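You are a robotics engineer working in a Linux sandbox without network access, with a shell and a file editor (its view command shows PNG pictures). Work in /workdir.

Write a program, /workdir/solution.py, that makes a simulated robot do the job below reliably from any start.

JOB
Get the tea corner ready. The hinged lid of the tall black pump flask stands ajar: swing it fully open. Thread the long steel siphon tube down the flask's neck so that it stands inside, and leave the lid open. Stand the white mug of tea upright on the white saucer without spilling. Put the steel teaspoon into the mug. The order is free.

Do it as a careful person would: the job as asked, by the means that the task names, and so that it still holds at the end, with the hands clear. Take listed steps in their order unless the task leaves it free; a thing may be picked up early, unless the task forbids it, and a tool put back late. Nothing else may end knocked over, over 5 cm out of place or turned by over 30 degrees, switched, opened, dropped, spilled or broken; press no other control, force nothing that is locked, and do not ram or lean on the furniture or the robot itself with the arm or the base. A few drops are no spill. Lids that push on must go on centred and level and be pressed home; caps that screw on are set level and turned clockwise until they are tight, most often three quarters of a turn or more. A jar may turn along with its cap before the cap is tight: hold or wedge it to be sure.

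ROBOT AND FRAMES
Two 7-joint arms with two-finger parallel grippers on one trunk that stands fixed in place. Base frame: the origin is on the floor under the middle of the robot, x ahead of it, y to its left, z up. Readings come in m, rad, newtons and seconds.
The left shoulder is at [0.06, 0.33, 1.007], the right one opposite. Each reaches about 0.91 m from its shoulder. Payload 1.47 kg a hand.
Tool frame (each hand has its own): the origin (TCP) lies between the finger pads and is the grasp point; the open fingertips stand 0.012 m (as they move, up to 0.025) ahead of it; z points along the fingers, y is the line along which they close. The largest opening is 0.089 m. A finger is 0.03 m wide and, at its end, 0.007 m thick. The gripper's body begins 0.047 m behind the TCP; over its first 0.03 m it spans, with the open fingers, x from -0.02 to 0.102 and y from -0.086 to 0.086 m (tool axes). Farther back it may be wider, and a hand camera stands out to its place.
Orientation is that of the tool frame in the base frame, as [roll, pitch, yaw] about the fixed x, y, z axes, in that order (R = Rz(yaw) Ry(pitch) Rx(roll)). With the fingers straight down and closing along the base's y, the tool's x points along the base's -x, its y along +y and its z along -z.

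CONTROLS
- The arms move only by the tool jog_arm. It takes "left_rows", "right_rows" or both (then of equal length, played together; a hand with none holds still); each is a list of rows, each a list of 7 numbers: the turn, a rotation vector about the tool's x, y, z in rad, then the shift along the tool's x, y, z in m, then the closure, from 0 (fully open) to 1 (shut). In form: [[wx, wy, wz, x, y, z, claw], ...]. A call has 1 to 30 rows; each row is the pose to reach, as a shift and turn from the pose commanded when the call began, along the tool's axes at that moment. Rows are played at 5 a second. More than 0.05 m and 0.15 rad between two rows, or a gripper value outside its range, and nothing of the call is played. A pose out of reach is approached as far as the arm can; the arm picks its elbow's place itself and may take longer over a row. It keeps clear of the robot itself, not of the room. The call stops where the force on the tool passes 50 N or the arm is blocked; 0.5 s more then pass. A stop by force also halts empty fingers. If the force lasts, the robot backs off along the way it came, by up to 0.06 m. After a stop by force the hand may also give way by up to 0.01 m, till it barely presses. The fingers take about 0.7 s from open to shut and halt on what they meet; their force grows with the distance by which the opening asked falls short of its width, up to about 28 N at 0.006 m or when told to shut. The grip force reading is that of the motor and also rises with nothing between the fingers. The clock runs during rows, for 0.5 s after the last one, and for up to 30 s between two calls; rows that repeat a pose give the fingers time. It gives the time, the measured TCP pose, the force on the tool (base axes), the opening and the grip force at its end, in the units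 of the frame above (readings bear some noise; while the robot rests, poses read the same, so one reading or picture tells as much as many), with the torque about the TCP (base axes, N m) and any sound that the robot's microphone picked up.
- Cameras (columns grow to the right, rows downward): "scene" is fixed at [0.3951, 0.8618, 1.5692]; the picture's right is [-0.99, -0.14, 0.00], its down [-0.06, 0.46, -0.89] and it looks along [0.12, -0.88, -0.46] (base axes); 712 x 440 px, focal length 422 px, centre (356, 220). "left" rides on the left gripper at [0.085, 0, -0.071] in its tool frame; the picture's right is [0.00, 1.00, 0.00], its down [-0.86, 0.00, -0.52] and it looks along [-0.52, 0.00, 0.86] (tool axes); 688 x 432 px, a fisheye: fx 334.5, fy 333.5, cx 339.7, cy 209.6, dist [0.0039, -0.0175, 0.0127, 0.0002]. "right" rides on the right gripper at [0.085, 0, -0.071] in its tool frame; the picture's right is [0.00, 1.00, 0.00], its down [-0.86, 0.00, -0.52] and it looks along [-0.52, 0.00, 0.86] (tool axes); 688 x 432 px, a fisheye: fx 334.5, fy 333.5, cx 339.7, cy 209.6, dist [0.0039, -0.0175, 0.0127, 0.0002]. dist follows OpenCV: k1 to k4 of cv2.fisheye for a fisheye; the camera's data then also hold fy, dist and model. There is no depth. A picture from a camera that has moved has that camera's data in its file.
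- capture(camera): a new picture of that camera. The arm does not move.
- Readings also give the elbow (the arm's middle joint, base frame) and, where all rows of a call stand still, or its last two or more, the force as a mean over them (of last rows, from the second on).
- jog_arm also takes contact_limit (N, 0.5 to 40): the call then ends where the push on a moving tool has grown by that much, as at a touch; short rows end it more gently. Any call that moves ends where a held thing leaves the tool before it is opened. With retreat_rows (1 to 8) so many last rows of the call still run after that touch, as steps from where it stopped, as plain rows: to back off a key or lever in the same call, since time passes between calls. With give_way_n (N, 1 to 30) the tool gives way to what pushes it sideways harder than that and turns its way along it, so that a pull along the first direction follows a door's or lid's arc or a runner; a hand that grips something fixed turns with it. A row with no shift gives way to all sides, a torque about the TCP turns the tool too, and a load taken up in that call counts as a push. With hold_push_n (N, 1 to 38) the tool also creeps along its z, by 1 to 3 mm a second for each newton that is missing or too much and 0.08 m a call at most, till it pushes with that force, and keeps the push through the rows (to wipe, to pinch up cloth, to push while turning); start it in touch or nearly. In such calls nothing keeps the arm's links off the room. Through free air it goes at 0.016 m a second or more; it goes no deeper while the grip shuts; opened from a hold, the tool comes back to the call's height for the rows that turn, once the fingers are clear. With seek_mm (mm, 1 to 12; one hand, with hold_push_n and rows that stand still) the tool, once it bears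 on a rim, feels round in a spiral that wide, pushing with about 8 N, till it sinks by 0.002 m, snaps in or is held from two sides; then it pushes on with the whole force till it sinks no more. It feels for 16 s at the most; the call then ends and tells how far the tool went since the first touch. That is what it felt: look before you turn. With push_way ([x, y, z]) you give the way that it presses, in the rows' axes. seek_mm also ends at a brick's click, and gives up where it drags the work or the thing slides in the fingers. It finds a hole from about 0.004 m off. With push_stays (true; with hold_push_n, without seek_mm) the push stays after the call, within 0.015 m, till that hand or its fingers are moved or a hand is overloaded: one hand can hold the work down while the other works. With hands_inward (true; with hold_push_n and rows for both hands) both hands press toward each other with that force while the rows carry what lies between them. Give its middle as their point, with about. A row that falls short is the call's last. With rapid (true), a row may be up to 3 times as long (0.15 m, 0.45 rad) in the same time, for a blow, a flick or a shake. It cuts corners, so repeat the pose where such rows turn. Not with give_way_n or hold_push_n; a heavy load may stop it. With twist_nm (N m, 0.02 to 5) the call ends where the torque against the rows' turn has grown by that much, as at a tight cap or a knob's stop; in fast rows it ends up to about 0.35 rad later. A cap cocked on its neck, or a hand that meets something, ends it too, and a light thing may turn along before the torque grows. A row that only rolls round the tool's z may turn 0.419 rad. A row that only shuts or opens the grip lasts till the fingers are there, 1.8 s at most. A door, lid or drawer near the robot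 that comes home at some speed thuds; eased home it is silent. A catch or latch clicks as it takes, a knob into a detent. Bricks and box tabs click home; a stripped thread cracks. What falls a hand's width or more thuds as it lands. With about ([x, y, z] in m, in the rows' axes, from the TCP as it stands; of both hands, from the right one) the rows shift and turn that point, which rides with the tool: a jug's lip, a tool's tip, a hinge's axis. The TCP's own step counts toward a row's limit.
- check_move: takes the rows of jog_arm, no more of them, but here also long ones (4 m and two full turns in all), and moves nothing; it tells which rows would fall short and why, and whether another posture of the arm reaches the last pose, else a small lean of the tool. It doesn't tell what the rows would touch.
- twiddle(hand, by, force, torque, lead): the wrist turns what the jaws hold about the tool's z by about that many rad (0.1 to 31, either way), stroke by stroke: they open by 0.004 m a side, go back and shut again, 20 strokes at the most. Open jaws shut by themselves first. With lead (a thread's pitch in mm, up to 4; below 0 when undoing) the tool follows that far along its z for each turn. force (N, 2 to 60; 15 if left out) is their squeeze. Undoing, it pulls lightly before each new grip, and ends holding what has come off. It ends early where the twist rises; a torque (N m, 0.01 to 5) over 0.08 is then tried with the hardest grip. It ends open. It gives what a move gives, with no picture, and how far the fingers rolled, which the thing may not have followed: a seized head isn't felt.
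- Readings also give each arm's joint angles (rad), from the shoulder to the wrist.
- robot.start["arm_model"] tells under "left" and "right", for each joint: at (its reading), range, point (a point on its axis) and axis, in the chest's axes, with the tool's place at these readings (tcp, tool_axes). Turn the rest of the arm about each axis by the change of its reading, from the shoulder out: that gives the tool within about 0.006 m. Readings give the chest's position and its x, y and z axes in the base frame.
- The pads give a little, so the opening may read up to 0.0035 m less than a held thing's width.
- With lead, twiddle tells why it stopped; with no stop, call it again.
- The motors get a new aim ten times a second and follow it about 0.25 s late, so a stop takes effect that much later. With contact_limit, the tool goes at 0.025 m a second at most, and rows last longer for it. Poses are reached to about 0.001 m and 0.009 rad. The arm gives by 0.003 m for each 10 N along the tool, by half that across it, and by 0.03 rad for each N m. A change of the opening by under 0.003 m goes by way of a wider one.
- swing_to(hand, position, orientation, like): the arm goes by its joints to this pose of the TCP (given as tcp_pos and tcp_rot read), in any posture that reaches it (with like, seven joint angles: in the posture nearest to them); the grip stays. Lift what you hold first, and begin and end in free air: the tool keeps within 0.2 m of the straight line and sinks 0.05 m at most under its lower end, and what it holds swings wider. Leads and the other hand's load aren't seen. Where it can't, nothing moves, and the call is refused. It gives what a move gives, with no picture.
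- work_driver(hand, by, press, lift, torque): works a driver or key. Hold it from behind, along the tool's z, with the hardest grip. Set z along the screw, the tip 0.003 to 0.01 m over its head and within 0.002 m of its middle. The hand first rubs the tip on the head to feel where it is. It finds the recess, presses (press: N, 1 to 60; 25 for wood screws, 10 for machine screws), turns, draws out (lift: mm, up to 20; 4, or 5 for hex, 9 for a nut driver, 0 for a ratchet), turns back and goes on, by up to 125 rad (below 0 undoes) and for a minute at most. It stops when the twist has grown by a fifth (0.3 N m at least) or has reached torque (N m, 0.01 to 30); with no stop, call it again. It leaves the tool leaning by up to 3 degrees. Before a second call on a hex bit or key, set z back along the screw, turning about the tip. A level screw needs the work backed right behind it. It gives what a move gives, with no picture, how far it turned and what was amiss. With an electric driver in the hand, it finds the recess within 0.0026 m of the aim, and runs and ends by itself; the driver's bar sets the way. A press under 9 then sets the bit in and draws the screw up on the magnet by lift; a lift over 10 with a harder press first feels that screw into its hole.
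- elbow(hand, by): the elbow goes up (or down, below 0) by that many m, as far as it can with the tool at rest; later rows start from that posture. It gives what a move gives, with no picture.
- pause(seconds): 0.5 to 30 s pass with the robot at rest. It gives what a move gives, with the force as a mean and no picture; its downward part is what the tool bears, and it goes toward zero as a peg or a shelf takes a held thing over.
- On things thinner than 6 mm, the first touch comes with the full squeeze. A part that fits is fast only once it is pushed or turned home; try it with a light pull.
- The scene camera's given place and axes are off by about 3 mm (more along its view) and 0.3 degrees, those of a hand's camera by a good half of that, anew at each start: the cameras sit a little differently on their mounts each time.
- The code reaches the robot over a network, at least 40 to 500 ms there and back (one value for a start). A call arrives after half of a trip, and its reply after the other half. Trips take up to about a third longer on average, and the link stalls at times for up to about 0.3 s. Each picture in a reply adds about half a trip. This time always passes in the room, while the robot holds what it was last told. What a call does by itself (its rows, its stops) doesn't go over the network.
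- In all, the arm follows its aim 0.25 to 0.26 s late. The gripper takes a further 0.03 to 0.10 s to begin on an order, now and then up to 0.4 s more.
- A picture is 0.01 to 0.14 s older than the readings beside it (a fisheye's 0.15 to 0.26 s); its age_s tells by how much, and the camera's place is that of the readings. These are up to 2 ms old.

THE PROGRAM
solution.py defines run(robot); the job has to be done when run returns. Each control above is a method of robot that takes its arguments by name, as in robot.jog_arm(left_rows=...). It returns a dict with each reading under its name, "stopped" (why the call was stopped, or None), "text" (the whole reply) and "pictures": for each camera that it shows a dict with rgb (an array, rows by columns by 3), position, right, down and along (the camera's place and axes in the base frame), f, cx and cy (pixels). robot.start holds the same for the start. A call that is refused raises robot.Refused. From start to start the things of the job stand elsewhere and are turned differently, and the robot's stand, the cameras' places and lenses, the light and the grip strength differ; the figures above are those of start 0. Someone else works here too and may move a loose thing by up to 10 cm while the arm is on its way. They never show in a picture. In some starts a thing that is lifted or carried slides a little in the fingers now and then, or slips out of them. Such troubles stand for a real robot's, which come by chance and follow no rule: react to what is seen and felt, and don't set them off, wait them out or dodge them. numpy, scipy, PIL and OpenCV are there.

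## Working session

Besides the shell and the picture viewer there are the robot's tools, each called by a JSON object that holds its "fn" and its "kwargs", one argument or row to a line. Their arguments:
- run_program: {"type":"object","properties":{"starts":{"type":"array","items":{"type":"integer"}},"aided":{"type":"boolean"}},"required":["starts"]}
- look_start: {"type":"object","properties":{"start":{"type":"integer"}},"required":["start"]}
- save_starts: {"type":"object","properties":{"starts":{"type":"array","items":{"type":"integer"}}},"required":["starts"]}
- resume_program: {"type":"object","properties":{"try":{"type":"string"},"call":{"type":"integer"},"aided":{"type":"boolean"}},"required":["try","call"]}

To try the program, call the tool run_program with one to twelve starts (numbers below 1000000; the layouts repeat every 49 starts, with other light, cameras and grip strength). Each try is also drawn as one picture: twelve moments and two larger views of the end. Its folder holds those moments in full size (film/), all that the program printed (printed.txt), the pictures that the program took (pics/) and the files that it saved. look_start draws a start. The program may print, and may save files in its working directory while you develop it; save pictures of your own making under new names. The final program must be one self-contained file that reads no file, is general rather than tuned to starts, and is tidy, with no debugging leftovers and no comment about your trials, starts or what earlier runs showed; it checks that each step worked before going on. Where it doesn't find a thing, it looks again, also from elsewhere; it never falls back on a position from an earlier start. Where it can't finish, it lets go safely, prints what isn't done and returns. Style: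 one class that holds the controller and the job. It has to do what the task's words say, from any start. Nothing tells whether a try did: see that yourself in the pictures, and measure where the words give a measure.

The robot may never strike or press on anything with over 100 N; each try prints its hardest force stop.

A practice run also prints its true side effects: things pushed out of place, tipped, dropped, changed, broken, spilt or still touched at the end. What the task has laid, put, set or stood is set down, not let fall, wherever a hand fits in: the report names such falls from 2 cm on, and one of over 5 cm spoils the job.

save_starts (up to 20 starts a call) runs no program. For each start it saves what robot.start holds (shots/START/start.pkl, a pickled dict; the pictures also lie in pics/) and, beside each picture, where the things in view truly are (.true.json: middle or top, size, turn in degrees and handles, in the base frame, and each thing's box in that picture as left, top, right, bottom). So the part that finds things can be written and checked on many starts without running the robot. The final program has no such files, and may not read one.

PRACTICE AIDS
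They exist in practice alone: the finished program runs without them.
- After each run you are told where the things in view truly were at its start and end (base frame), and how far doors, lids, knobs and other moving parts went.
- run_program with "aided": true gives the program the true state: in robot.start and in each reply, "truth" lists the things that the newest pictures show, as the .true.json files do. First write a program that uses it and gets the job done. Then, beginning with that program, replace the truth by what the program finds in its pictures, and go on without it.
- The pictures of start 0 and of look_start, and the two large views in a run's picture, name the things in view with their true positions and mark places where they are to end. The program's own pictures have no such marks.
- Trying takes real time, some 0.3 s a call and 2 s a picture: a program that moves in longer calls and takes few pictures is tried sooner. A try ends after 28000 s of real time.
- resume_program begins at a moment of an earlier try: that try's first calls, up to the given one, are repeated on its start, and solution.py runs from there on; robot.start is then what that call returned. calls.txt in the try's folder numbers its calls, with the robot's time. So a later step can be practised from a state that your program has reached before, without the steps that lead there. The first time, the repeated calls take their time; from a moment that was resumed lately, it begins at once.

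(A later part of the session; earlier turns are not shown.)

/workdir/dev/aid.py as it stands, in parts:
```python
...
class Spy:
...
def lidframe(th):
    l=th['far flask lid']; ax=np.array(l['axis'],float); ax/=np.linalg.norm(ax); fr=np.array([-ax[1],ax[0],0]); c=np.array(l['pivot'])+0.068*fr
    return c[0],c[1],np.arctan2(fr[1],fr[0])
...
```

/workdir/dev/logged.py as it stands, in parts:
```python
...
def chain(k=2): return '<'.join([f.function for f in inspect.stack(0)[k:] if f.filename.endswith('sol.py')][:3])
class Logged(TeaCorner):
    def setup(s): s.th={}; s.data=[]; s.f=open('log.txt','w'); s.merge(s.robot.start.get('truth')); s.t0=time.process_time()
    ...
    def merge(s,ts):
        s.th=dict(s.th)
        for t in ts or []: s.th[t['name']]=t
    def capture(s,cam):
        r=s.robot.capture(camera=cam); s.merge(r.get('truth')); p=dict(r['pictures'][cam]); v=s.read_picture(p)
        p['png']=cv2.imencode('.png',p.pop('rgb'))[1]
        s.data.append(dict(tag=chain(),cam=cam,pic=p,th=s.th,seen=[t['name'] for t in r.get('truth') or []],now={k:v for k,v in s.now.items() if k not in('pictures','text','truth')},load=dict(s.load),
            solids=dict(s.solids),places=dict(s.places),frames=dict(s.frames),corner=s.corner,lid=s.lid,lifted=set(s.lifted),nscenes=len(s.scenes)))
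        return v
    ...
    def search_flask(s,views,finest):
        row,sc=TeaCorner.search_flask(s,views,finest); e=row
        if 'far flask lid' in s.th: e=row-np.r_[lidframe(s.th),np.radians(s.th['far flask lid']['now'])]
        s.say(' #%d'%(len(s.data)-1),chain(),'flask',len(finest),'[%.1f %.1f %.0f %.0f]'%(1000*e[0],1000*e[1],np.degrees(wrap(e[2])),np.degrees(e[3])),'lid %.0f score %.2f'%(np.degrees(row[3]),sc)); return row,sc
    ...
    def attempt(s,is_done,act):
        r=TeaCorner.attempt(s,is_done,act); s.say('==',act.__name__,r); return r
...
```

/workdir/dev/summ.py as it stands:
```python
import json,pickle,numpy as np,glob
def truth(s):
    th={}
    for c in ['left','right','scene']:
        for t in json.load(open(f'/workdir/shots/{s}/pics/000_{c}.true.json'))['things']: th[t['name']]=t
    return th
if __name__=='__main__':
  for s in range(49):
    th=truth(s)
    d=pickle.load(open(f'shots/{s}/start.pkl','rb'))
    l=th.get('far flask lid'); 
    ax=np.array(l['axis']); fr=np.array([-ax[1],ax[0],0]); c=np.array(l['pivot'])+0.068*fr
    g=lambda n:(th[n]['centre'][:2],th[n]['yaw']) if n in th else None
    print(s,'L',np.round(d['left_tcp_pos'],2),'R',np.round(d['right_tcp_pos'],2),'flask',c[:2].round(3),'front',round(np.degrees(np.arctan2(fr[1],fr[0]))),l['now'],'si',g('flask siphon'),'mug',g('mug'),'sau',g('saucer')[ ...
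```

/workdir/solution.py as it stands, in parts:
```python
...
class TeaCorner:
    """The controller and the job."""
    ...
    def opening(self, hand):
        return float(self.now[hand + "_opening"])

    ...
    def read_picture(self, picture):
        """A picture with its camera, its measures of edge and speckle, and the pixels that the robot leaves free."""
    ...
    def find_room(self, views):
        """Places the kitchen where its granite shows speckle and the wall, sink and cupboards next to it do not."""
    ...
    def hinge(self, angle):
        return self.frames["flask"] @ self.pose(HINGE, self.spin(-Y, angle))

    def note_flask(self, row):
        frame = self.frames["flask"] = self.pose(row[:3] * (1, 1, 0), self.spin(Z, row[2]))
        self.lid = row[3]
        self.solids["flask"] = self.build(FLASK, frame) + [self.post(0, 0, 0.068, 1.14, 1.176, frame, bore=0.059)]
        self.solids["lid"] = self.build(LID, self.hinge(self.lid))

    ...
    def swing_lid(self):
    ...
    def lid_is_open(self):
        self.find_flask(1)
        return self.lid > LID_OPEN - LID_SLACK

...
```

View /workdir/view/ends.png

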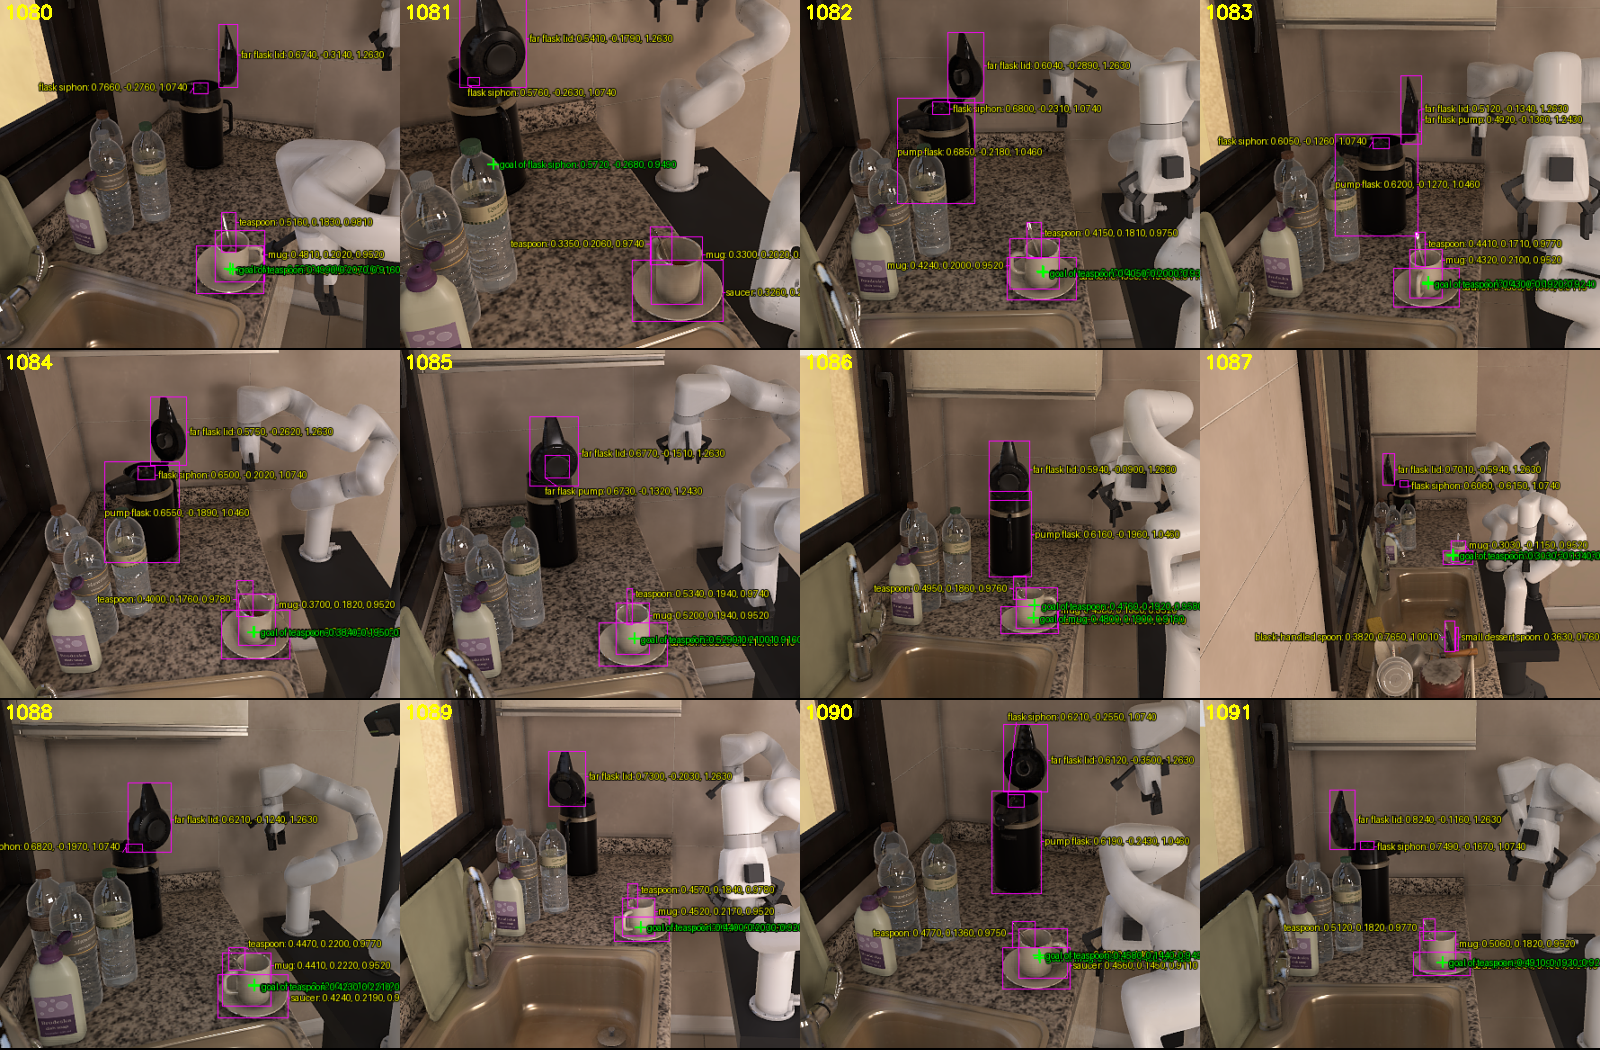

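View /workdir/view/m.png

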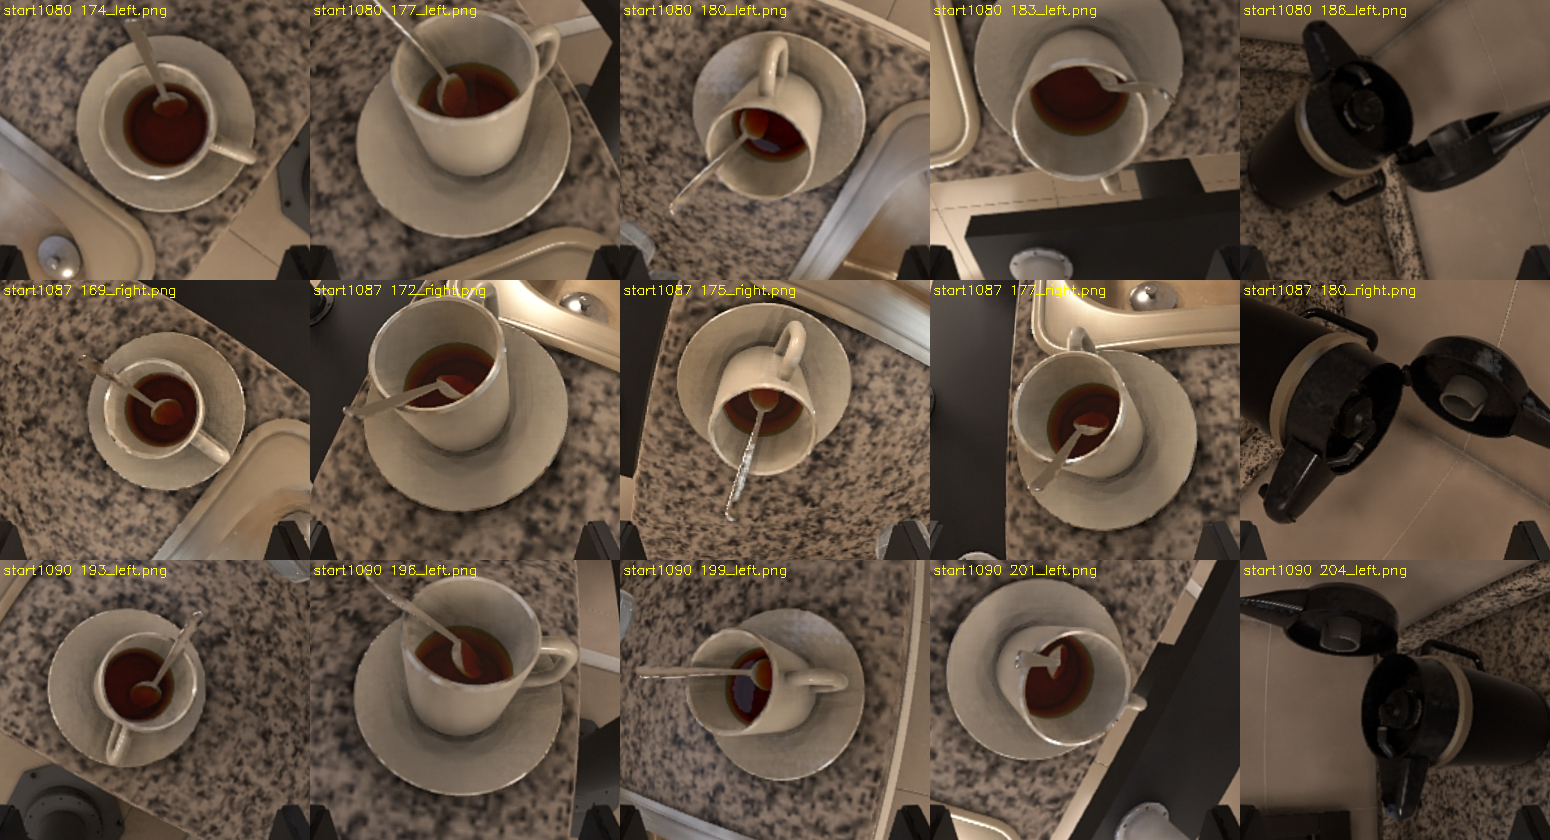

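{"fn": "run_program", "kwargs": {
  "starts": [1141,1148,1149,1151,1152,1157,1158,1164,1165,1170,1171,1174]
}}

```text
start 1141: the program ran to its end; ended at 318 s after 146 calls; force stops 0; side effects: none; picture: runs/044_start1141/film.png
truly, at the start (base frame, m): far flask lid middle [0.712, -0.274, 1.243], turned to 34.3 degrees (shut 0.0, open 95.0); flask siphon middle [0.518, -0.097, 0.915], turned 148.0 degrees; mug middle [0.7, 0.209, 0.945], turned 90.0 degrees; saucer middle [0.549, 0.193, 0.911], turned -10.0 degrees; teaspoon middle [0.508, 0.056, 0.907], turned -5.0 degrees; far flask pump middle [0.698, -0.251, 1.251], slid to -0.0 (shut 0.0, open 0.022)
truly, at the end (base frame, m): far flask lid middle [0.668, -0.199, 1.263], turned to 95.0 degrees (shut 0.0, open 95.0); flask siphon middle [0.718, -0.287, 1.074], turned -110.0 degrees; mug middle [0.548, 0.212, 0.952], turned 89.0 degrees; saucer middle [0.549, 0.193, 0.911], turned -10.0 degrees; teaspoon middle [0.562, 0.173, 0.978], turned 117.0 degrees
truly, parts that move: far flask lid turns from 0 (shut) to 95 (open) degrees: 34.3 at the start, 34.3 to 95 on the way, 95 at the end; far flask pump slides from 0 (shut) to 22 (open) mm: -0 at the start, -0 to -0 on the way, -0 at the end; soap bottle flip cap turns from 0 (shut) to 160 (open) degrees: 152 at the start, 152 to 152 on the way, 152 at the end; tap lever turns from 0 (shut) to 45 (open) degrees: -0 at the start, -0 to -0 on the way, -0 at the end; far window handle turns from 0 (shut) to 90 (open) degrees: 0 at the start, 0 to 0 on the way, 0 at the end; tap spout turns from 0 (shut) to 115 (open) degrees: 0 at the start, 0 to 0 on the way, 0 at the end
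Trouble: the spoon has been moved.
The tea corner is ready.

start 1148: the program ran to its end; ended at 316 s after 139 calls; force stops 0; side effects: none; picture: runs/044_start1148/film.png
truly, at the start (base frame, m): far flask lid middle [0.679, -0.268, 1.243], turned to 34.3 degrees (shut 0.0, open 95.0); flask siphon middle [0.418, -0.147, 0.915], turned 148.0 degrees; mug middle [0.589, 0.181, 0.945], turned -25.0 degrees; saucer middle [0.414, 0.119, 0.911], turned 90.0 degrees; teaspoon middle [0.512, 0.005, 0.907], turned 1.0 degrees; far flask pump middle [0.652, -0.265, 1.251], slid to -0.0 (shut 0.0, open 0.022); pump flask middle [0.7, -0.27, 1.046], turned 84.0 degrees
truly, at the end (base frame, m): far flask lid middle [0.592, -0.258, 1.263], turned to 95.0 degrees (shut 0.0, open 95.0); flask siphon middle [0.684, -0.27, 1.074], turned 90.0 degrees; mug middle [0.431, 0.114, 0.952], turned -25.0 degrees; saucer middle [0.414, 0.119, 0.911], turned 90.0 degrees; teaspoon middle [0.43, 0.108, 0.976], turned 106.0 degrees
truly, parts that move: far flask lid turns from 0 (shut) to 95 (open) degrees: 34.3 at the start, 33.6 to 95 on the way, 95 at the end; far flask pump slides from 0 (shut) to 22 (open) mm: -0 at the start, -0 to -0 on the way, -0 at the end; soap bottle flip cap turns from 0 (shut) to 160 (open) degrees: 152 at the start, 152 to 152 on the way, 152 at the end; tap spout turns from 0 (shut) to 115 (open) degrees: 0 at the start, 0 to 0 on the way, 0 at the end; far window handle turns from 0 (shut) to 90 (open) degrees: 0 at the start, 0 to 0 on the way, 0 at the end; tap lever turns from 0 (shut) to 45 (open) degrees: -0 at the start, -0 to -0 on the way, -0 at the end
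The tea corner is ready.

start 1149: the program ran to its end; ended at 323 s after 139 calls; force stops 0; side effects: none; picture: runs/044_start1149/film.png
truly, at the start (base frame, m): far flask lid middle [0.621, -0.3, 1.243], turned to 34.3 degrees (shut 0.0, open 95.0); flask siphon middle [0.418, -0.147, 0.915], turned 148.0 degrees; flask top [0.613, -0.298, 0.949], turned -107.0 degrees; mug middle [0.658, 0.214, 0.946], turned -178.0 degrees; saucer middle [0.424, 0.106, 0.911], turned -10.0 degrees; teaspoon middle [0.344, -0.136, 0.907], turned 112.0 degrees; pump flask middle [0.6, -0.294, 1.046], turned -107.0 degrees; far flask pump middle [0.647, -0.308, 1.251], slid to -0.0 (shut 0.0, open 0.022)
truly, at the end (base frame, m): far flask lid middle [0.704, -0.325, 1.263], turned to 95.0 degrees (shut 0.0, open 95.0); flask siphon middle [0.617, -0.303, 1.074], turned 166.0 degrees; mug middle [0.403, 0.105, 0.952], turned -178.0 degrees; saucer middle [0.424, 0.106, 0.911], turned -10.0 degrees; teaspoon middle [0.446, 0.101, 0.978], turned 165.0 degrees
truly, parts that move: far flask lid turns from 0 (shut) to 95 (open) degrees: 34.3 at the start, 34.3 to 95 on the way, 95 at the end; far flask pump slides from 0 (shut) to 22 (open) mm: -0 at the start, -0 to -0 on the way, -0 at the end; soap bottle flip cap turns from 0 (shut) to 160 (open) degrees: 152 at the start, 152 to 152 on the way, 152 at the end; tap spout turns from 0 (shut) to 115 (open) degrees: 0 at the start, 0 to 0 on the way, 0 at the end; far window handle turns from 0 (shut) to 90 (open) degrees: 0 at the start, 0 to 0 on the way, 0 at the end; tap lever turns from 0 (shut) to 45 (open) degrees: -0 at the start, -0 to -0 on the way, -0 at the end
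The tea corner is ready.

start 1151: the program ran to its end; ended at 343 s after 141 calls; force stops 0; side effects: none; picture: runs/044_start1151/film.png
truly, at the start (base frame, m): far flask lid middle [0.745, -0.155, 1.243], turned to 34.3 degrees (shut 0.0, open 95.0); flask siphon middle [0.468, -0.097, 0.915], turned 148.0 degrees; mug middle [0.639, 0.218, 0.945], turned -122.0 degrees; saucer middle [0.429, 0.218, 0.911], turned -169.0 degrees; teaspoon middle [0.407, 0.072, 0.907], turned -20.0 degrees
truly, at the end (base frame, m): far flask lid middle [0.765, -0.071, 1.263], turned to 95.0 degrees (shut 0.0, open 95.0); flask siphon middle [0.745, -0.162, 1.074], turned -120.0 degrees; mug middle [0.42, 0.203, 0.952], turned -126.0 degrees; saucer middle [0.429, 0.218, 0.911], turned -169.0 degrees; teaspoon middle [0.449, 0.207, 0.975], turned 178.0 degrees
truly, parts that move: far flask lid turns from 0 (shut) to 95 (open) degrees: 34.3 at the start, 34.3 to 95 on the way, 95 at the end; soap bottle flip cap turns from 0 (shut) to 160 (open) degrees: 152 at the start, 152 to 152 on the way, 152 at the end; far flask pump slides from 0 (shut) to 22 (open) mm: -0 at the start, -0 to -0 on the way, -0 at the end; far window handle turns from 0 (shut) to 90 (open) degrees: 0 at the start, 0 to 0 on the way, 0 at the end; tap lever turns from 0 (shut) to 45 (open) degrees: -0 at the start, -0 to -0 on the way, -0 at the end; tap spout turns from 0 (shut) to 115 (open) degrees: 0 at the start, 0 to 0 on the way, 0 at the end
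The tea corner is ready.

start 1152: the program ran to its end; ended at 326 s after 159 calls; force stops 0; side effects: none; picture: runs/044_start1152/film.png
truly, at the start (base frame, m): far flask lid middle [0.544, -0.155, 1.243], turned to 34.3 degrees (shut 0.0, open 95.0); flask siphon middle [0.418, -0.097, 0.915], turned 148.0 degrees; mug middle [0.583, 0.225, 0.945], turned -99.0 degrees; saucer middle [0.43, 0.19, 0.911], turned -90.0 degrees; teaspoon middle [0.383, 0.073, 0.907], turned 176.0 degrees; pump flask middle [0.544, -0.134, 1.046], turned 178.0 degrees; bottle cap middle [0.676, 0.064, 1.187], turned -140.0 degrees
truly, at the end (base frame, m): far flask lid middle [0.541, -0.242, 1.263], turned to 95.0 degrees (shut 0.0, open 95.0); flask siphon middle [0.547, -0.152, 1.074], turned 107.0 degrees; mug middle [0.429, 0.172, 0.952], turned -98.0 degrees; saucer middle [0.43, 0.19, 0.911], turned -90.0 degrees; teaspoon middle [0.438, 0.175, 0.974], turned 136.0 degrees
truly, parts that move: far flask lid turns from 0 (shut) to 95 (open) degrees: 34.3 at the start, 34.3 to 95 on the way, 95 at the end; soap bottle flip cap turns from 0 (shut) to 160 (open) degrees: 152 at the start, 152 to 152 on the way, 152 at the end; tap spout turns from 0 (shut) to 115 (open) degrees: 0 at the start, 0 to 0 on the way, 0 at the end; far flask pump slides from 0 (shut) to 22 (open) mm: -0 at the start, -0 to -0 on the way, -0 at the end; far window handle turns from 0 (shut) to 90 (open) degrees: 0 at the start, 0 to 0 on the way, 0 at the end; tap lever turns from 0 (shut) to 45 (open) degrees: -0 at the start, -0 to -0 on the way, -0 at the end
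Trouble: the spoon slipped out of the fingers.
The tea corner is ready.

start 1157: the program ran to its end; ended at 356 s after 158 calls; force stops 0; side effects: none; picture: runs/044_start1157/film.png
truly, at the start (base frame, m): far flask lid middle [0.72, -0.232, 1.243], turned to 34.3 degrees (shut 0.0, open 95.0); flask siphon middle [0.518, -0.147, 0.915], turned 148.0 degrees; mug middle [0.719, 0.166, 0.945], turned -109.0 degrees; saucer middle [0.541, 0.154, 0.911], turned -169.0 degrees; teaspoon middle [0.415, 0.107, 0.907], turned -90.0 degrees; far flask pump middle [0.699, -0.214, 1.251], slid to -0.0 (shut 0.0, open 0.022)
truly, at the end (base frame, m): far flask lid middle [0.654, -0.175, 1.263], turned to 95.0 degrees (shut 0.0, open 95.0); flask siphon middle [0.725, -0.243, 1.074], turned -109.0 degrees; mug middle [0.538, 0.139, 0.952], turned -105.0 degrees; saucer middle [0.538, 0.152, 0.911], turned -165.0 degrees; teaspoon middle [0.544, 0.133, 0.977], turned 90.0 degrees
truly, parts that move: far flask lid turns from 0 (shut) to 95 (open) degrees: 34.3 at the start, 34.3 to 95 on the way, 95 at the end; far flask pump slides from 0 (shut) to 22 (open) mm: -0 at the start, -0 to -0 on the way, -0 at the end; soap bottle flip cap turns from 0 (shut) to 160 (open) degrees: 152 at the start, 152 to 152 on the way, 152 at the end; tap lever turns from 0 (shut) to 45 (open) degrees: -0 at the start, -0 to -0 on the way, -0 at the end; far window handle turns from 0 (shut) to 90 (open) degrees: 0 at the start, 0 to 0 on the way, 0 at the end; tap spout turns from 0 (shut) to 115 (open) degrees: 0 at the start, 0 to 0 on the way, 0 at the end
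Trouble: the spoon has been moved.
The tea corner is ready.

start 1158: the program ran to its end; ended at 331 s after 145 calls; force stops 0; side effects: none; picture: runs/044_start1158/film.png
truly, at the start (base frame, m): far flask lid middle [0.721, -0.193, 1.243], turned to 34.3 degrees (shut 0.0, open 95.0); flask siphon middle [0.518, -0.097, 0.915], turned 148.0 degrees; mug middle [0.702, 0.226, 0.945], turned 92.0 degrees; saucer middle [0.514, 0.22, 0.911], turned 83.0 degrees; teaspoon middle [0.45, 0.001, 0.907], turned -106.0 degrees; far flask pump middle [0.709, -0.169, 1.251], slid to -0.0 (shut 0.0, open 0.022)
truly, at the end (base frame, m): far flask lid middle [0.682, -0.115, 1.263], turned to 95.0 degrees (shut 0.0, open 95.0); flask siphon middle [0.722, -0.205, 1.074], turned -119.0 degrees; mug middle [0.513, 0.242, 0.952], turned 93.0 degrees; saucer middle [0.514, 0.22, 0.911], turned 83.0 degrees; teaspoon middle [0.533, 0.211, 0.976], turned 144.0 degrees
truly, parts that move: far flask lid turns from 0 (shut) to 95 (open) degrees: 34.3 at the start, 34.3 to 95 on the way, 95 at the end; far flask pump slides from 0 (shut) to 22 (open) mm: -0 at the start, -0 to -0 on the way, -0 at the end; soap bottle flip cap turns from 0 (shut) to 160 (open) degrees: 152 at the start, 152 to 152 on the way, 152 at the end; tap lever turns from 0 (shut) to 45 (open) degrees: -0 at the start, -0 to -0 on the way, -0 at the end; far window handle turns from 0 (shut) to 90 (open) degrees: 0 at the start, 0 to 0 on the way, 0 at the end; tap spout turns from 0 (shut) to 115 (open) degrees: 0 at the start, 0 to 0 on the way, 0 at the end
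The tea corner is ready.

start 1164: the program ran to its end; ended at 273 s after 138 calls; force stops 0; side effects: none; picture: runs/044_start1164/film.png
truly, at the start (base frame, m): far flask lid middle [0.659, -0.182, 1.243], turned to 34.3 degrees (shut 0.0, open 95.0); flask siphon middle [0.368, -0.097, 0.915], turned 148.0 degrees; mug middle [0.55, 0.209, 0.945], turned 90.0 degrees; saucer middle [0.338, 0.202, 0.911], turned -28.0 degrees; teaspoon middle [0.263, 0.002, 0.907], turned 97.0 degrees; far flask pump middle [0.632, -0.185, 1.251], slid to -0.0 (shut 0.0, open 0.022); pump flask middle [0.68, -0.179, 1.046], turned 97.0 degrees; bottle cap middle [0.626, 0.064, 1.187], turned -140.0 degrees; soap bottle flip cap middle [0.705, 0.204, 1.106], turned to 152.0 degrees (shut 0.0, open 160.0); bottle cap middle [0.703, 0.138, 1.187], turned -132.0 degrees; tap spout middle [0.701, 0.546, 1.162], turned to 0.0 degrees (shut 0.0, open 115.0); water bottle middle [0.626, 0.064, 1.045], turned -140.0 degrees
truly, at the end (base frame, m): far flask lid middle [0.573, -0.193, 1.263], turned to 95.0 degrees (shut 0.0, open 95.0); flask siphon middle [0.667, -0.185, 1.074], turned -7.0 degrees; mug middle [0.337, 0.219, 0.952], turned 93.0 degrees; saucer middle [0.338, 0.202, 0.911], turned -28.0 degrees; teaspoon middle [0.348, 0.177, 0.978], turned 113.0 degrees
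truly, parts that move: far flask lid turns from 0 (shut) to 95 (open) degrees: 34.3 at the start, 33.6 to 95 on the way, 95 at the end; far flask pump slides from 0 (shut) to 22 (open) mm: -0 at the start, -0 to -0 on the way, -0 at the end; soap bottle flip cap turns from 0 (shut) to 160 (open) degrees: 152 at the start, 152 to 152 on the way, 152 at the end; tap spout turns from 0 (shut) to 115 (open) degrees: 0 at the start, 0 to 0 on the way, 0 at the end; tap lever turns from 0 (shut) to 45 (open) degrees: -0 at the start, -0 to -0 on the way, -0 at the end; far window handle turns from 0 (shut) to 90 (open) degrees: 0 at the start, 0 to 0 on the way, 0 at the end
The tea corner is ready.

start 1165: the program ran to its end; ended at 287 s after 146 calls; force stops 0; side effects: none; picture: runs/044_start1165/film.png
truly, at the start (base frame, m): far flask lid middle [0.675, -0.239, 1.243], turned to 34.3 degrees (shut 0.0, open 95.0); flask siphon middle [0.518, -0.147, 0.915], turned 148.0 degrees; mug middle [0.667, 0.172, 0.945], turned 69.0 degrees; saucer middle [0.466, 0.144, 0.911], turned -174.0 degrees; teaspoon middle [0.66, -0.002, 0.907], turned -104.0 degrees; pump flask middle [0.673, -0.218, 1.046], turned -174.0 degrees
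truly, at the end (base frame, m): far flask lid middle [0.684, -0.325, 1.263], turned to 95.0 degrees (shut 0.0, open 95.0); flask siphon middle [0.67, -0.236, 1.074], turned 132.0 degrees; mug middle [0.472, 0.164, 0.952], turned 69.0 degrees; saucer middle [0.466, 0.144, 0.911], turned -175.0 degrees; teaspoon middle [0.483, 0.129, 0.979], turned 105.0 degrees
truly, parts that move: far flask lid turns from 0 (shut) to 95 (open) degrees: 34.3 at the start, 34.3 to 95 on the way, 95 at the end; soap bottle flip cap turns from 0 (shut) to 160 (open) degrees: 152 at the start, 152 to 152 on the way, 152 at the end; far flask pump slides from 0 (shut) to 22 (open) mm: -0 at the start, -0 to -0 on the way, -0 at the end; far window handle turns from 0 (shut) to 90 (open) degrees: 0 at the start, 0 to 0 on the way, 0 at the end; tap lever turns from 0 (shut) to 45 (open) degrees: -0 at the start, -0 to -0 on the way, -0 at the end; tap spout turns from 0 (shut) to 115 (open) degrees: 0 at the start, 0 to 0 on the way, 0 at the end
Trouble: the spoon has been moved.
The tea corner is ready.

start 1170: the program ran to its end; ended at 328 s after 158 calls; force stops 0; side effects: none; picture: runs/044_start1170/film.png
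truly, at the start (base frame, m): far flask lid middle [0.65, -0.192, 1.243], turned to 34.3 degrees (shut 0.0, open 95.0); flask siphon middle [0.418, -0.097, 0.915], turned 148.0 degrees; mug middle [0.599, 0.204, 0.945], turned -93.0 degrees; saucer middle [0.382, 0.162, 0.911], turned 10.0 degrees; teaspoon middle [0.343, -0.064, 0.907], turned 66.0 degrees; pump flask middle [0.634, -0.178, 1.046], turned -133.0 degrees; bottle cap middle [0.676, 0.064, 1.187], turned -140.0 degrees
truly, at the end (base frame, m): far flask lid middle [0.714, -0.251, 1.263], turned to 95.0 degrees (shut 0.0, open 95.0); flask siphon middle [0.64, -0.191, 1.074], turned 166.0 degrees; mug middle [0.383, 0.143, 0.952], turned -95.0 degrees; saucer middle [0.382, 0.162, 0.911], turned 10.0 degrees; teaspoon middle [0.41, 0.165, 0.978], turned 178.0 degrees
truly, parts that move: far flask lid turns from 0 (shut) to 95 (open) degrees: 34.3 at the start, 34.3 to 95 on the way, 95 at the end; soap bottle flip cap turns from 0 (shut) to 160 (open) degrees: 152 at the start, 152 to 152 on the way, 152 at the end; tap spout turns from 0 (shut) to 115 (open) degrees: 0 at the start, 0 to 0 on the way, 0 at the end; far window handle turns from 0 (shut) to 90 (open) degrees: 0 at the start, 0 to 0 on the way, 0 at the end; tap lever turns from 0 (shut) to 45 (open) degrees: -0 at the start, -0 to -0 on the way, -0 at the end
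Trouble: the spoon is no longer where it was.
The tea corner is ready.

start 1171: the program ran to its end; ended at 283 s after 143 calls; force stops 0; side effects: none; picture: runs/044_start1171/film.png
truly, at the start (base frame, m): far flask lid middle [0.62, -0.253, 1.243], turned to 34.3 degrees (shut 0.0, open 95.0); flask siphon middle [0.468, -0.097, 0.915], turned 148.0 degrees; flask top [0.628, -0.255, 0.949], turned 78.0 degrees; mug middle [0.646, 0.234, 0.945], turned -91.0 degrees; saucer middle [0.441, 0.206, 0.911], turned -124.0 degrees; teaspoon middle [0.375, 0.007, 0.907], turned 81.0 degrees; far flask pump middle [0.594, -0.248, 1.251], slid to -0.0 (shut 0.0, open 0.022); pump flask middle [0.641, -0.258, 1.046], turned 78.0 degrees
truly, at the end (base frame, m): far flask lid middle [0.535, -0.232, 1.263], turned to 93.8 degrees (shut 0.0, open 95.0); flask siphon middle [0.623, -0.256, 1.074], turned 51.0 degrees; flask top [0.626, -0.254, 0.949], turned 76.0 degrees; mug middle [0.439, 0.191, 0.952], turned -90.0 degrees; saucer middle [0.441, 0.206, 0.911], turned -124.0 degrees; teaspoon middle [0.45, 0.188, 0.977], turned 118.0 degrees; far flask pump middle [0.515, -0.227, 1.244], slid to -0.0 (shut 0.0, open 0.022)
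truly, parts that move: far flask lid turns from 0 (shut) to 95 (open) degrees: 34.3 at the start, 31.3 to 93.8 on the way, 93.8 at the end; far flask pump slides from 0 (shut) to 22 (open) mm: -0 at the start, -0 to -0 on the way, -0 at the end; soap bottle flip cap turns from 0 (shut) to 160 (open) degrees: 152 at the start, 152 to 152 on the way, 152 at the end; tap spout turns from 0 (shut) to 115 (open) degrees: 0 at the start, 0 to 0 on the way, 0 at the end; tap lever turns from 0 (shut) to 45 (open) degrees: -0 at the start, -0 to -0 on the way, -0 at the end; far window handle turns from 0 (shut) to 90 (open) degrees: 0 at the start, 0 to 0 on the way, 0 at the end
The tea corner is ready.

start 1174: the program ran to its end; ended at 410 s after 211 calls; force stops 0; side effects: none; picture: runs/044_start1174/film.png
truly, at the start (base frame, m): far flask lid middle [0.639, -0.229, 1.243], turned to 34.3 degrees (shut 0.0, open 95.0); flask siphon middle [0.418, -0.147, 0.915], turned 148.0 degrees; mug middle [0.567, 0.186, 0.945], turned -175.0 degrees; saucer middle [0.402, 0.149, 0.911], turned -97.0 degrees; teaspoon middle [0.49, 0.02, 0.907], turned 0.0 degrees; pump flask middle [0.618, -0.224, 1.046], turned -103.0 degrees; far flask pump middle [0.665, -0.235, 1.251], slid to -0.0 (shut 0.0, open 0.022)
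truly, at the end (base frame, m): far flask lid middle [0.723, -0.248, 1.263], turned to 95.0 degrees (shut 0.0, open 95.0); flask siphon middle [0.635, -0.231, 1.074], turned -154.0 degrees; mug middle [0.381, 0.149, 0.952], turned -175.0 degrees; saucer middle [0.402, 0.149, 0.911], turned -97.0 degrees; teaspoon middle [0.412, 0.13, 0.978], turned 123.0 degrees
truly, parts that move: far flask lid turns from 0 (shut) to 95 (open) degrees: 34.3 at the start, 34.3 to 95 on the way, 95 at the end; far flask pump slides from 0 (shut) to 22 (open) mm: -0 at the start, -0 to -0 on the way, -0 at the end; soap bottle flip cap turns from 0 (shut) to 160 (open) degrees: 152 at the start, 152 to 152 on the way, 152 at the end; tap spout turns from 0 (shut) to 115 (open) degrees: 0 at the start, 0 to 0 on the way, 0 at the end; tap lever turns from 0 (shut) to 45 (open) degrees: -0 at the start, -0 to -0 on the way, -0 at the end; far window handle turns from 0 (shut) to 90 (open) degrees: 0 at the start, 0 to 0 on the way, 0 at the end
Trouble: the spoon has been moved.
Trouble: the spoon slipped out of the fingers.
Trouble: the spoon slipped out of the fingers.
Trouble: the spoon slipped out of the fingers.
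The tea corner is ready.
```

```bash
cd /workdir && cat dev/aid.py | head -60; cat > dev/exp_lid.py <<'E'
"lid step only, with the true angle after each move"
from logged import *
class L(Logged):
    on=False
    def jog(s,hand,poses,*a,**k):
        r=TeaCorner.jog(s,hand,poses,*a,**k)
        if s.on:
            s.merge(s.robot.capture(camera='scene').get('truth'))
            print(chain(),'lid %.1f'%s.th['far flask lid']['now'],np.round((lidframe(s.th)-s.f0)*(1000,1000,57.3),1),'open %.4f'%s.opening(hand),s.now[hand+'_ft_force'],s.now[hand+'_moment'],s.now['stopped'] or '')
        return r
    def reach_lid(s):
        r=TeaCorner.reach_lid(s); s.on=True; s.f0=lidframe(s.th); own=np.linalg.inv(s.hinge(s.lid))@r[1][2]
        print('seen lid %.1f'%np.degrees(s.lid),'err',np.round(1000*(s.frames['flask'][:2,3]-s.f0[:2]),1),r[0],r[2],np.round(own[:3,3],3),np.round(own[:3,2],2),np.round(own[:3,0],2)); return r
def run(robot):
    r=Spy(robot,False); r.pics=type('N',(),{'append':lambda s,x:0})(); c=L(r); c.setup()
    views=[c.read_picture(p) for p in c.now["pictures"].values()]
    c.find_room(views); c.note_flask(c.search_flask(views,views)[0]); c.attempt(lambda:"unseen" not in c.solids,c.survey)
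    c.lid_is_open(); c.swing_lid(); c.on=False; c.lid_is_open(); print('seen after %.1f'%np.degrees(c.lid))
E
printf 'import sys\nsys.path.insert(0, "/workdir/dev")\nfrom exp_lid import run\n' > solution.py
```

```text
import sys,pickle,time,numpy as np
sys.path.insert(0,'/workdir/dev')
from sol import *
np.set_printoptions(precision=3,suppress=True,linewidth=170)
from summ import truth
class Spy:
    def __init__(s,r,verbose=True): s._r=r; s.start=r.start; s.Refused=r.Refused; s.log=[]; s.pics=[]; s.verbose=verbose; s.last=r.start; s.n=0
    def __getattr__(s,name):
        f=getattr(s._r,name)
        def g(**kw):
            t=time.time(); r=f(**kw); s.n+=1
            if name=='capture':
                p=r['pictures'][kw['camera']]; p=dict(p); p['truth']=r.get('truth'); p['name']=kw['camera']; p['read']={k:v for k,v in s.last.items() if k not in('pictures','text')}; s.pics.append(p)
            elif name!='check_move':
                s.last=r; s.log.append((name,kw,{k:v for k,v in r.items() if k!='pictures'}))
                h=kw.get('hand') or ('left' if 'left_rows' in kw else 'right')
                extra=[l for l in r['text'].split('\n') if not l.startswith(('left_','right_','time_s','chest')) and 'joints allow' not in l]
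                if s.verbose: print(s.n,name,h,'t',r['time_s'],r[h+'_tcp_pos'],'F',r[h+'_ft_force'],'w',r[h+'_opening'],r[h+'_grip_force'],('dq',(np.array(r[h+'_joint angles'])-kw['like']).round(2).tolist()) if 'like' in kw else '',r['stopped'] or '',extra or '','%.1fs'%(time.time()-t))
            return r
        return g
    def save(s,name='exp.pkl'): pickle.dump({'log':s.log,'pics':s.pics,'start':s.start},open(name,'wb'))
def which(robot):
    import json
    import os
    return int(os.getcwd().split('start')[-1].split('_')[0])%49
def lidframe(th):
    l=th['far flask lid']; ax=np.array(l['axis'],float); ax/=np.linalg.norm(ax); fr=np.array([-ax[1],ax[0],0]); c=np.array(l['pivot'])+0.068*fr
    return c[0],c[1],np.arctan2(fr[1],fr[0])
def corner_of(s):
    c=truth(s)['flask siphon']['centre']; return np.array([0.40+c[0]-0.518,-0.47+c[1]+0.097])
def furnish(c,n):
    c.corner=np.r_[corner_of(n),0]; c.solids={k:c.build(v,c.pose(c.corner)) for k,v in ROOM.items() if k!='unseen'}
NAME={'mug':'mug','saucer':'saucer','spoon':'teaspoon','siphon':'flask siphon'}
def wrap(a): return (a+np.pi)%(2*np.pi)-np.pi
def true_row(name,th):
    t=th[NAME[name]]; a=np.radians(t['yaw']); x,y=t['centre'][:2]
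    if name=='mug': return np.array([x-0.0195*np.cos(a),y-0.0195*np.sin(a),a])
    if name=='siphon': return np.array([x-0.002,y-0.0905,-np.pi/2-0.018])
    return np.array([x,y,a if name=='spoon' else 0])
def know(c,th,lid=None):
    c.note_flask(np.r_[lidframe(th),np.radians(th['far flask lid']['now']) if lid is None else lid])
    for k in ('saucer','mug','siphon','spoon'):
        if NAME[k] in th: c.note(k,true_row(k,th))
```

{"fn": "run_program", "kwargs": {
  "starts": [1171,1148],
  "aided": true
}}

```text
start 1171: the program crashed; ended at 40 s after 16 calls; force stops 0; side effects: none; picture: runs/045_start1171/film.png
truly, at the start (base frame, m): far flask lid middle [0.62, -0.253, 1.243], turned to 34.3 degrees (shut 0.0, open 95.0); flask siphon middle [0.468, -0.097, 0.915], turned 148.0 degrees; flask top [0.628, -0.255, 0.949], turned 78.0 degrees; mug middle [0.646, 0.234, 0.945], turned -91.0 degrees; saucer middle [0.441, 0.206, 0.911], turned -124.0 degrees; teaspoon middle [0.375, 0.007, 0.907], turned 81.0 degrees; far flask pump middle [0.594, -0.248, 1.251], slid to -0.0 (shut 0.0, open 0.022); pump flask middle [0.641, -0.258, 1.046], turned 78.0 degrees
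truly, at the end (base frame, m): far flask lid middle [0.62, -0.253, 1.243], turned to 34.2 degrees (shut 0.0, open 95.0); flask siphon middle [0.468, -0.097, 0.915], turned 148.0 degrees; mug middle [0.646, 0.234, 0.945], turned -91.0 degrees; saucer middle [0.441, 0.206, 0.911], turned -124.0 degrees; teaspoon middle [0.375, 0.007, 0.907], turned 81.0 degrees; far flask pump middle [0.594, -0.248, 1.251], slid to -0.0 (shut 0.0, open 0.022); pump flask middle [0.641, -0.258, 1.046], turned 78.0 degrees; bottle cap middle [0.726, 0.064, 1.187], turned -140.0 degrees; bottle cap middle [0.873, 0.033, 1.187], turned -65.0 degrees; water bottle middle [0.726, 0.064, 1.045], turned -140.0 degrees; bottle cap middle [0.803, 0.138, 1.187], turned -132.0 degrees
truly, parts that move: far flask lid turns from 0 (shut) to 95 (open) degrees: 34.3 at the start, 34.2 to 34.3 on the way, 34.2 at the end; far flask pump slides from 0 (shut) to 22 (open) mm: -0 at the start, -0 to -0 on the way, -0 at the end; soap bottle flip cap turns from 0 (shut) to 160 (open) degrees: 152 at the start, 152 to 152 on the way, 152 at the end; tap spout turns from 0 (shut) to 115 (open) degrees: 0 at the start, 0 to 0 on the way, 0 at the end; tap lever turns from 0 (shut) to 45 (open) degrees: -0 at the start, -0 to -0 on the way, -0 at the end
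seen lid 33.9 err [-1.9  2.2] right 0.075 [ 0.144 -0.     0.021] [ 0.57 -0.   -0.82] [0.82 0.   0.57]
Traceback (most recent call last):
  File "/workdir/dev/exp_lid.py", line 18, in run
    c.lid_is_open(); c.swing_lid(); c.on=False; c.lid_is_open(); print('seen after %.1f'%np.degrees(c.lid))
                     ~~~~~~~~~~~^^
  File "/workdir/dev/sol.py", line 1237, in swing_lid
    self.take(hand, "flask", way[:3], (0.02, 0.062))
    ~~~~~~~~~^^^^^^^^^^^^^^^^^^^^^^^^^^^^^^^^^^^^^^^
  File "/workdir/dev/sol.py", line 1067, in take
    if self.ease(hand, [self.follow_shift(name, planned, pose)], 4, step=0.004) > 0.007:
       ~~~~~~~~~^^^^^^^^^^^^^^^^^^^^^^^^^^^^^^^^^^^^^^^^^^^^^^^^^^^^^^^^^^^^^^^
  File "/workdir/dev/logged.py", line 31, in ease
    r=TeaCorner.ease(s,hand,poses,limit,step)
  File "/workdir/dev/sol.py", line 547, in ease
    self.jog(hand, poses, step, 0.05, contact_limit=limit)
    ~~~~~~~~^^^^^^^^^^^^^^^^^^^^^^^^^^^^^^^^^^^^^^^^^^^^^^
  File "/workdir/dev/exp_lid.py", line 9, in jog
    print(chain(),'lid %.1f'%s.th['far flask lid']['now'],np.round((lidframe(s.th)-s.f0)*(1000,1000,57.3),1),'open %.4f'%s.opening(hand),s.now[hand+'_ft_force'],s.now[hand+'_moment'],s.now['stopped'] or '')
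                                                                    ~~~~~~~~~~~~~~^~~~~
TypeError: unsupported operand type(s) for -: 'tuple' and 'tuple'

start 1148: the program crashed; ended at 45 s after 16 calls; force stops 0; side effects: none; picture: runs/045_start1148/film.png
truly, at the start (base frame, m): far flask lid middle [0.679, -0.268, 1.243], turned to 34.3 degrees (shut 0.0, open 95.0); flask siphon middle [0.418, -0.147, 0.915], turned 148.0 degrees; mug middle [0.589, 0.181, 0.945], turned -25.0 degrees; saucer middle [0.414, 0.119, 0.911], turned 90.0 degrees; teaspoon middle [0.512, 0.005, 0.907], turned 1.0 degrees; far flask pump middle [0.652, -0.265, 1.251], slid to -0.0 (shut 0.0, open 0.022); pump flask middle [0.7, -0.27, 1.046], turned 84.0 degrees
truly, at the end (base frame, m): far flask lid middle [0.679, -0.268, 1.243], turned to 34.3 degrees (shut 0.0, open 95.0); flask siphon middle [0.418, -0.147, 0.915], turned 148.0 degrees; mug middle [0.589, 0.181, 0.945], turned -25.0 degrees; saucer middle [0.414, 0.119, 0.911], turned 90.0 degrees; teaspoon middle [0.512, 0.005, 0.907], turned 1.0 degrees; far flask pump middle [0.652, -0.265, 1.251], slid to -0.0 (shut 0.0, open 0.022); pump flask middle [0.7, -0.27, 1.046], turned 84.0 degrees; bottle cap middle [0.823, -0.017, 1.187], turned -65.0 degrees; bottle cap middle [0.676, 0.014, 1.187], turned -140.0 degrees; bottle cap middle [0.753, 0.088, 1.187], turned -132.0 degrees; far window handle middle [0.897, -0.068, 1.545], turned to 0.0 degrees (shut 0.0, open 90.0); water bottle middle [0.823, -0.017, 1.045], turned -65.0 degrees; water bottle middle [0.676, 0.014, 1.045], turned -140.0 degrees; water bottle middle [0.753, 0.088, 1.045], turned -132.0 degrees
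truly, parts that move: far flask lid turns from 0 (shut) to 95 (open) degrees: 34.3 at the start, 34.3 to 34.3 on the way, 34.3 at the end; far flask pump slides from 0 (shut) to 22 (open) mm: -0 at the start, -0 to -0 on the way, -0 at the end; soap bottle flip cap turns from 0 (shut) to 160 (open) degrees: 152 at the start, 152 to 152 on the way, 152 at the end; tap spout turns from 0 (shut) to 115 (open) degrees: 0 at the start, 0 to 0 on the way, 0 at the end; far window handle turns from 0 (shut) to 90 (open) degrees: 0 at the start, 0 to 0 on the way, 0 at the end; tap lever turns from 0 (shut) to 45 (open) degrees: -0 at the start, -0 to -0 on the way, -0 at the end
seen lid 32.6 err [-0.1  0.5] right 0.075 [0.144 0.    0.021] [ 0.53 -0.   -0.85] [0.85 0.   0.53]
Traceback (most recent call last):
  File "/workdir/dev/exp_lid.py", line 18, in run
    c.lid_is_open(); c.swing_lid(); c.on=False; c.lid_is_open(); print('seen after %.1f'%np.degrees(c.lid))
                     ~~~~~~~~~~~^^
  File "/workdir/dev/sol.py", line 1237, in swing_lid
    self.take(hand, "flask", way[:3], (0.02, 0.062))
    ~~~~~~~~~^^^^^^^^^^^^^^^^^^^^^^^^^^^^^^^^^^^^^^^
  File "/workdir/dev/sol.py", line 1067, in take
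    if self.ease(hand, [self.follow_shift(name, planned, pose)], 4, step=0.004) > 0.007:
       ~~~~~~~~~^^^^^^^^^^^^^^^^^^^^^^^^^^^^^^^^^^^^^^^^^^^^^^^^^^^^^^^^^^^^^^^
  File "/workdir/dev/logged.py", line 31, in ease
    r=TeaCorner.ease(s,hand,poses,limit,step)
  File "/workdir/dev/sol.py", line 547, in ease
    self.jog(hand, poses, step, 0.05, contact_limit=limit)
    ~~~~~~~~^^^^^^^^^^^^^^^^^^^^^^^^^^^^^^^^^^^^^^^^^^^^^^
  File "/workdir/dev/exp_lid.py", line 9, in jog
    print(chain(),'lid %.1f'%s.th['far flask lid']['now'],np.round((lidframe(s.th)-s.f0)*(1000,1000,57.3),1),'open %.4f'%s.opening(hand),s.now[hand+'_ft_force'],s.now[hand+'_moment'],s.now['stopped'] or '')
                                                                    ~~~~~~~~~~~~~~^~~~~
TypeError: unsupported operand type(s) for -: 'tuple' and 'tuple'
```

```bash
cd /workdir && cp dev/old/sol_043.py solution.py
```

```text
(no output)
```

```bash
cd /workdir && sed -i 's/s.f0=lidframe(s.th)/s.f0=np.array(lidframe(s.th))/' dev/exp_lid.py && printf 'import sys\nsys.path.insert(0, "/workdir/dev")\nfrom exp_lid import run\n' > solution.py
```

```text
(no output)
```

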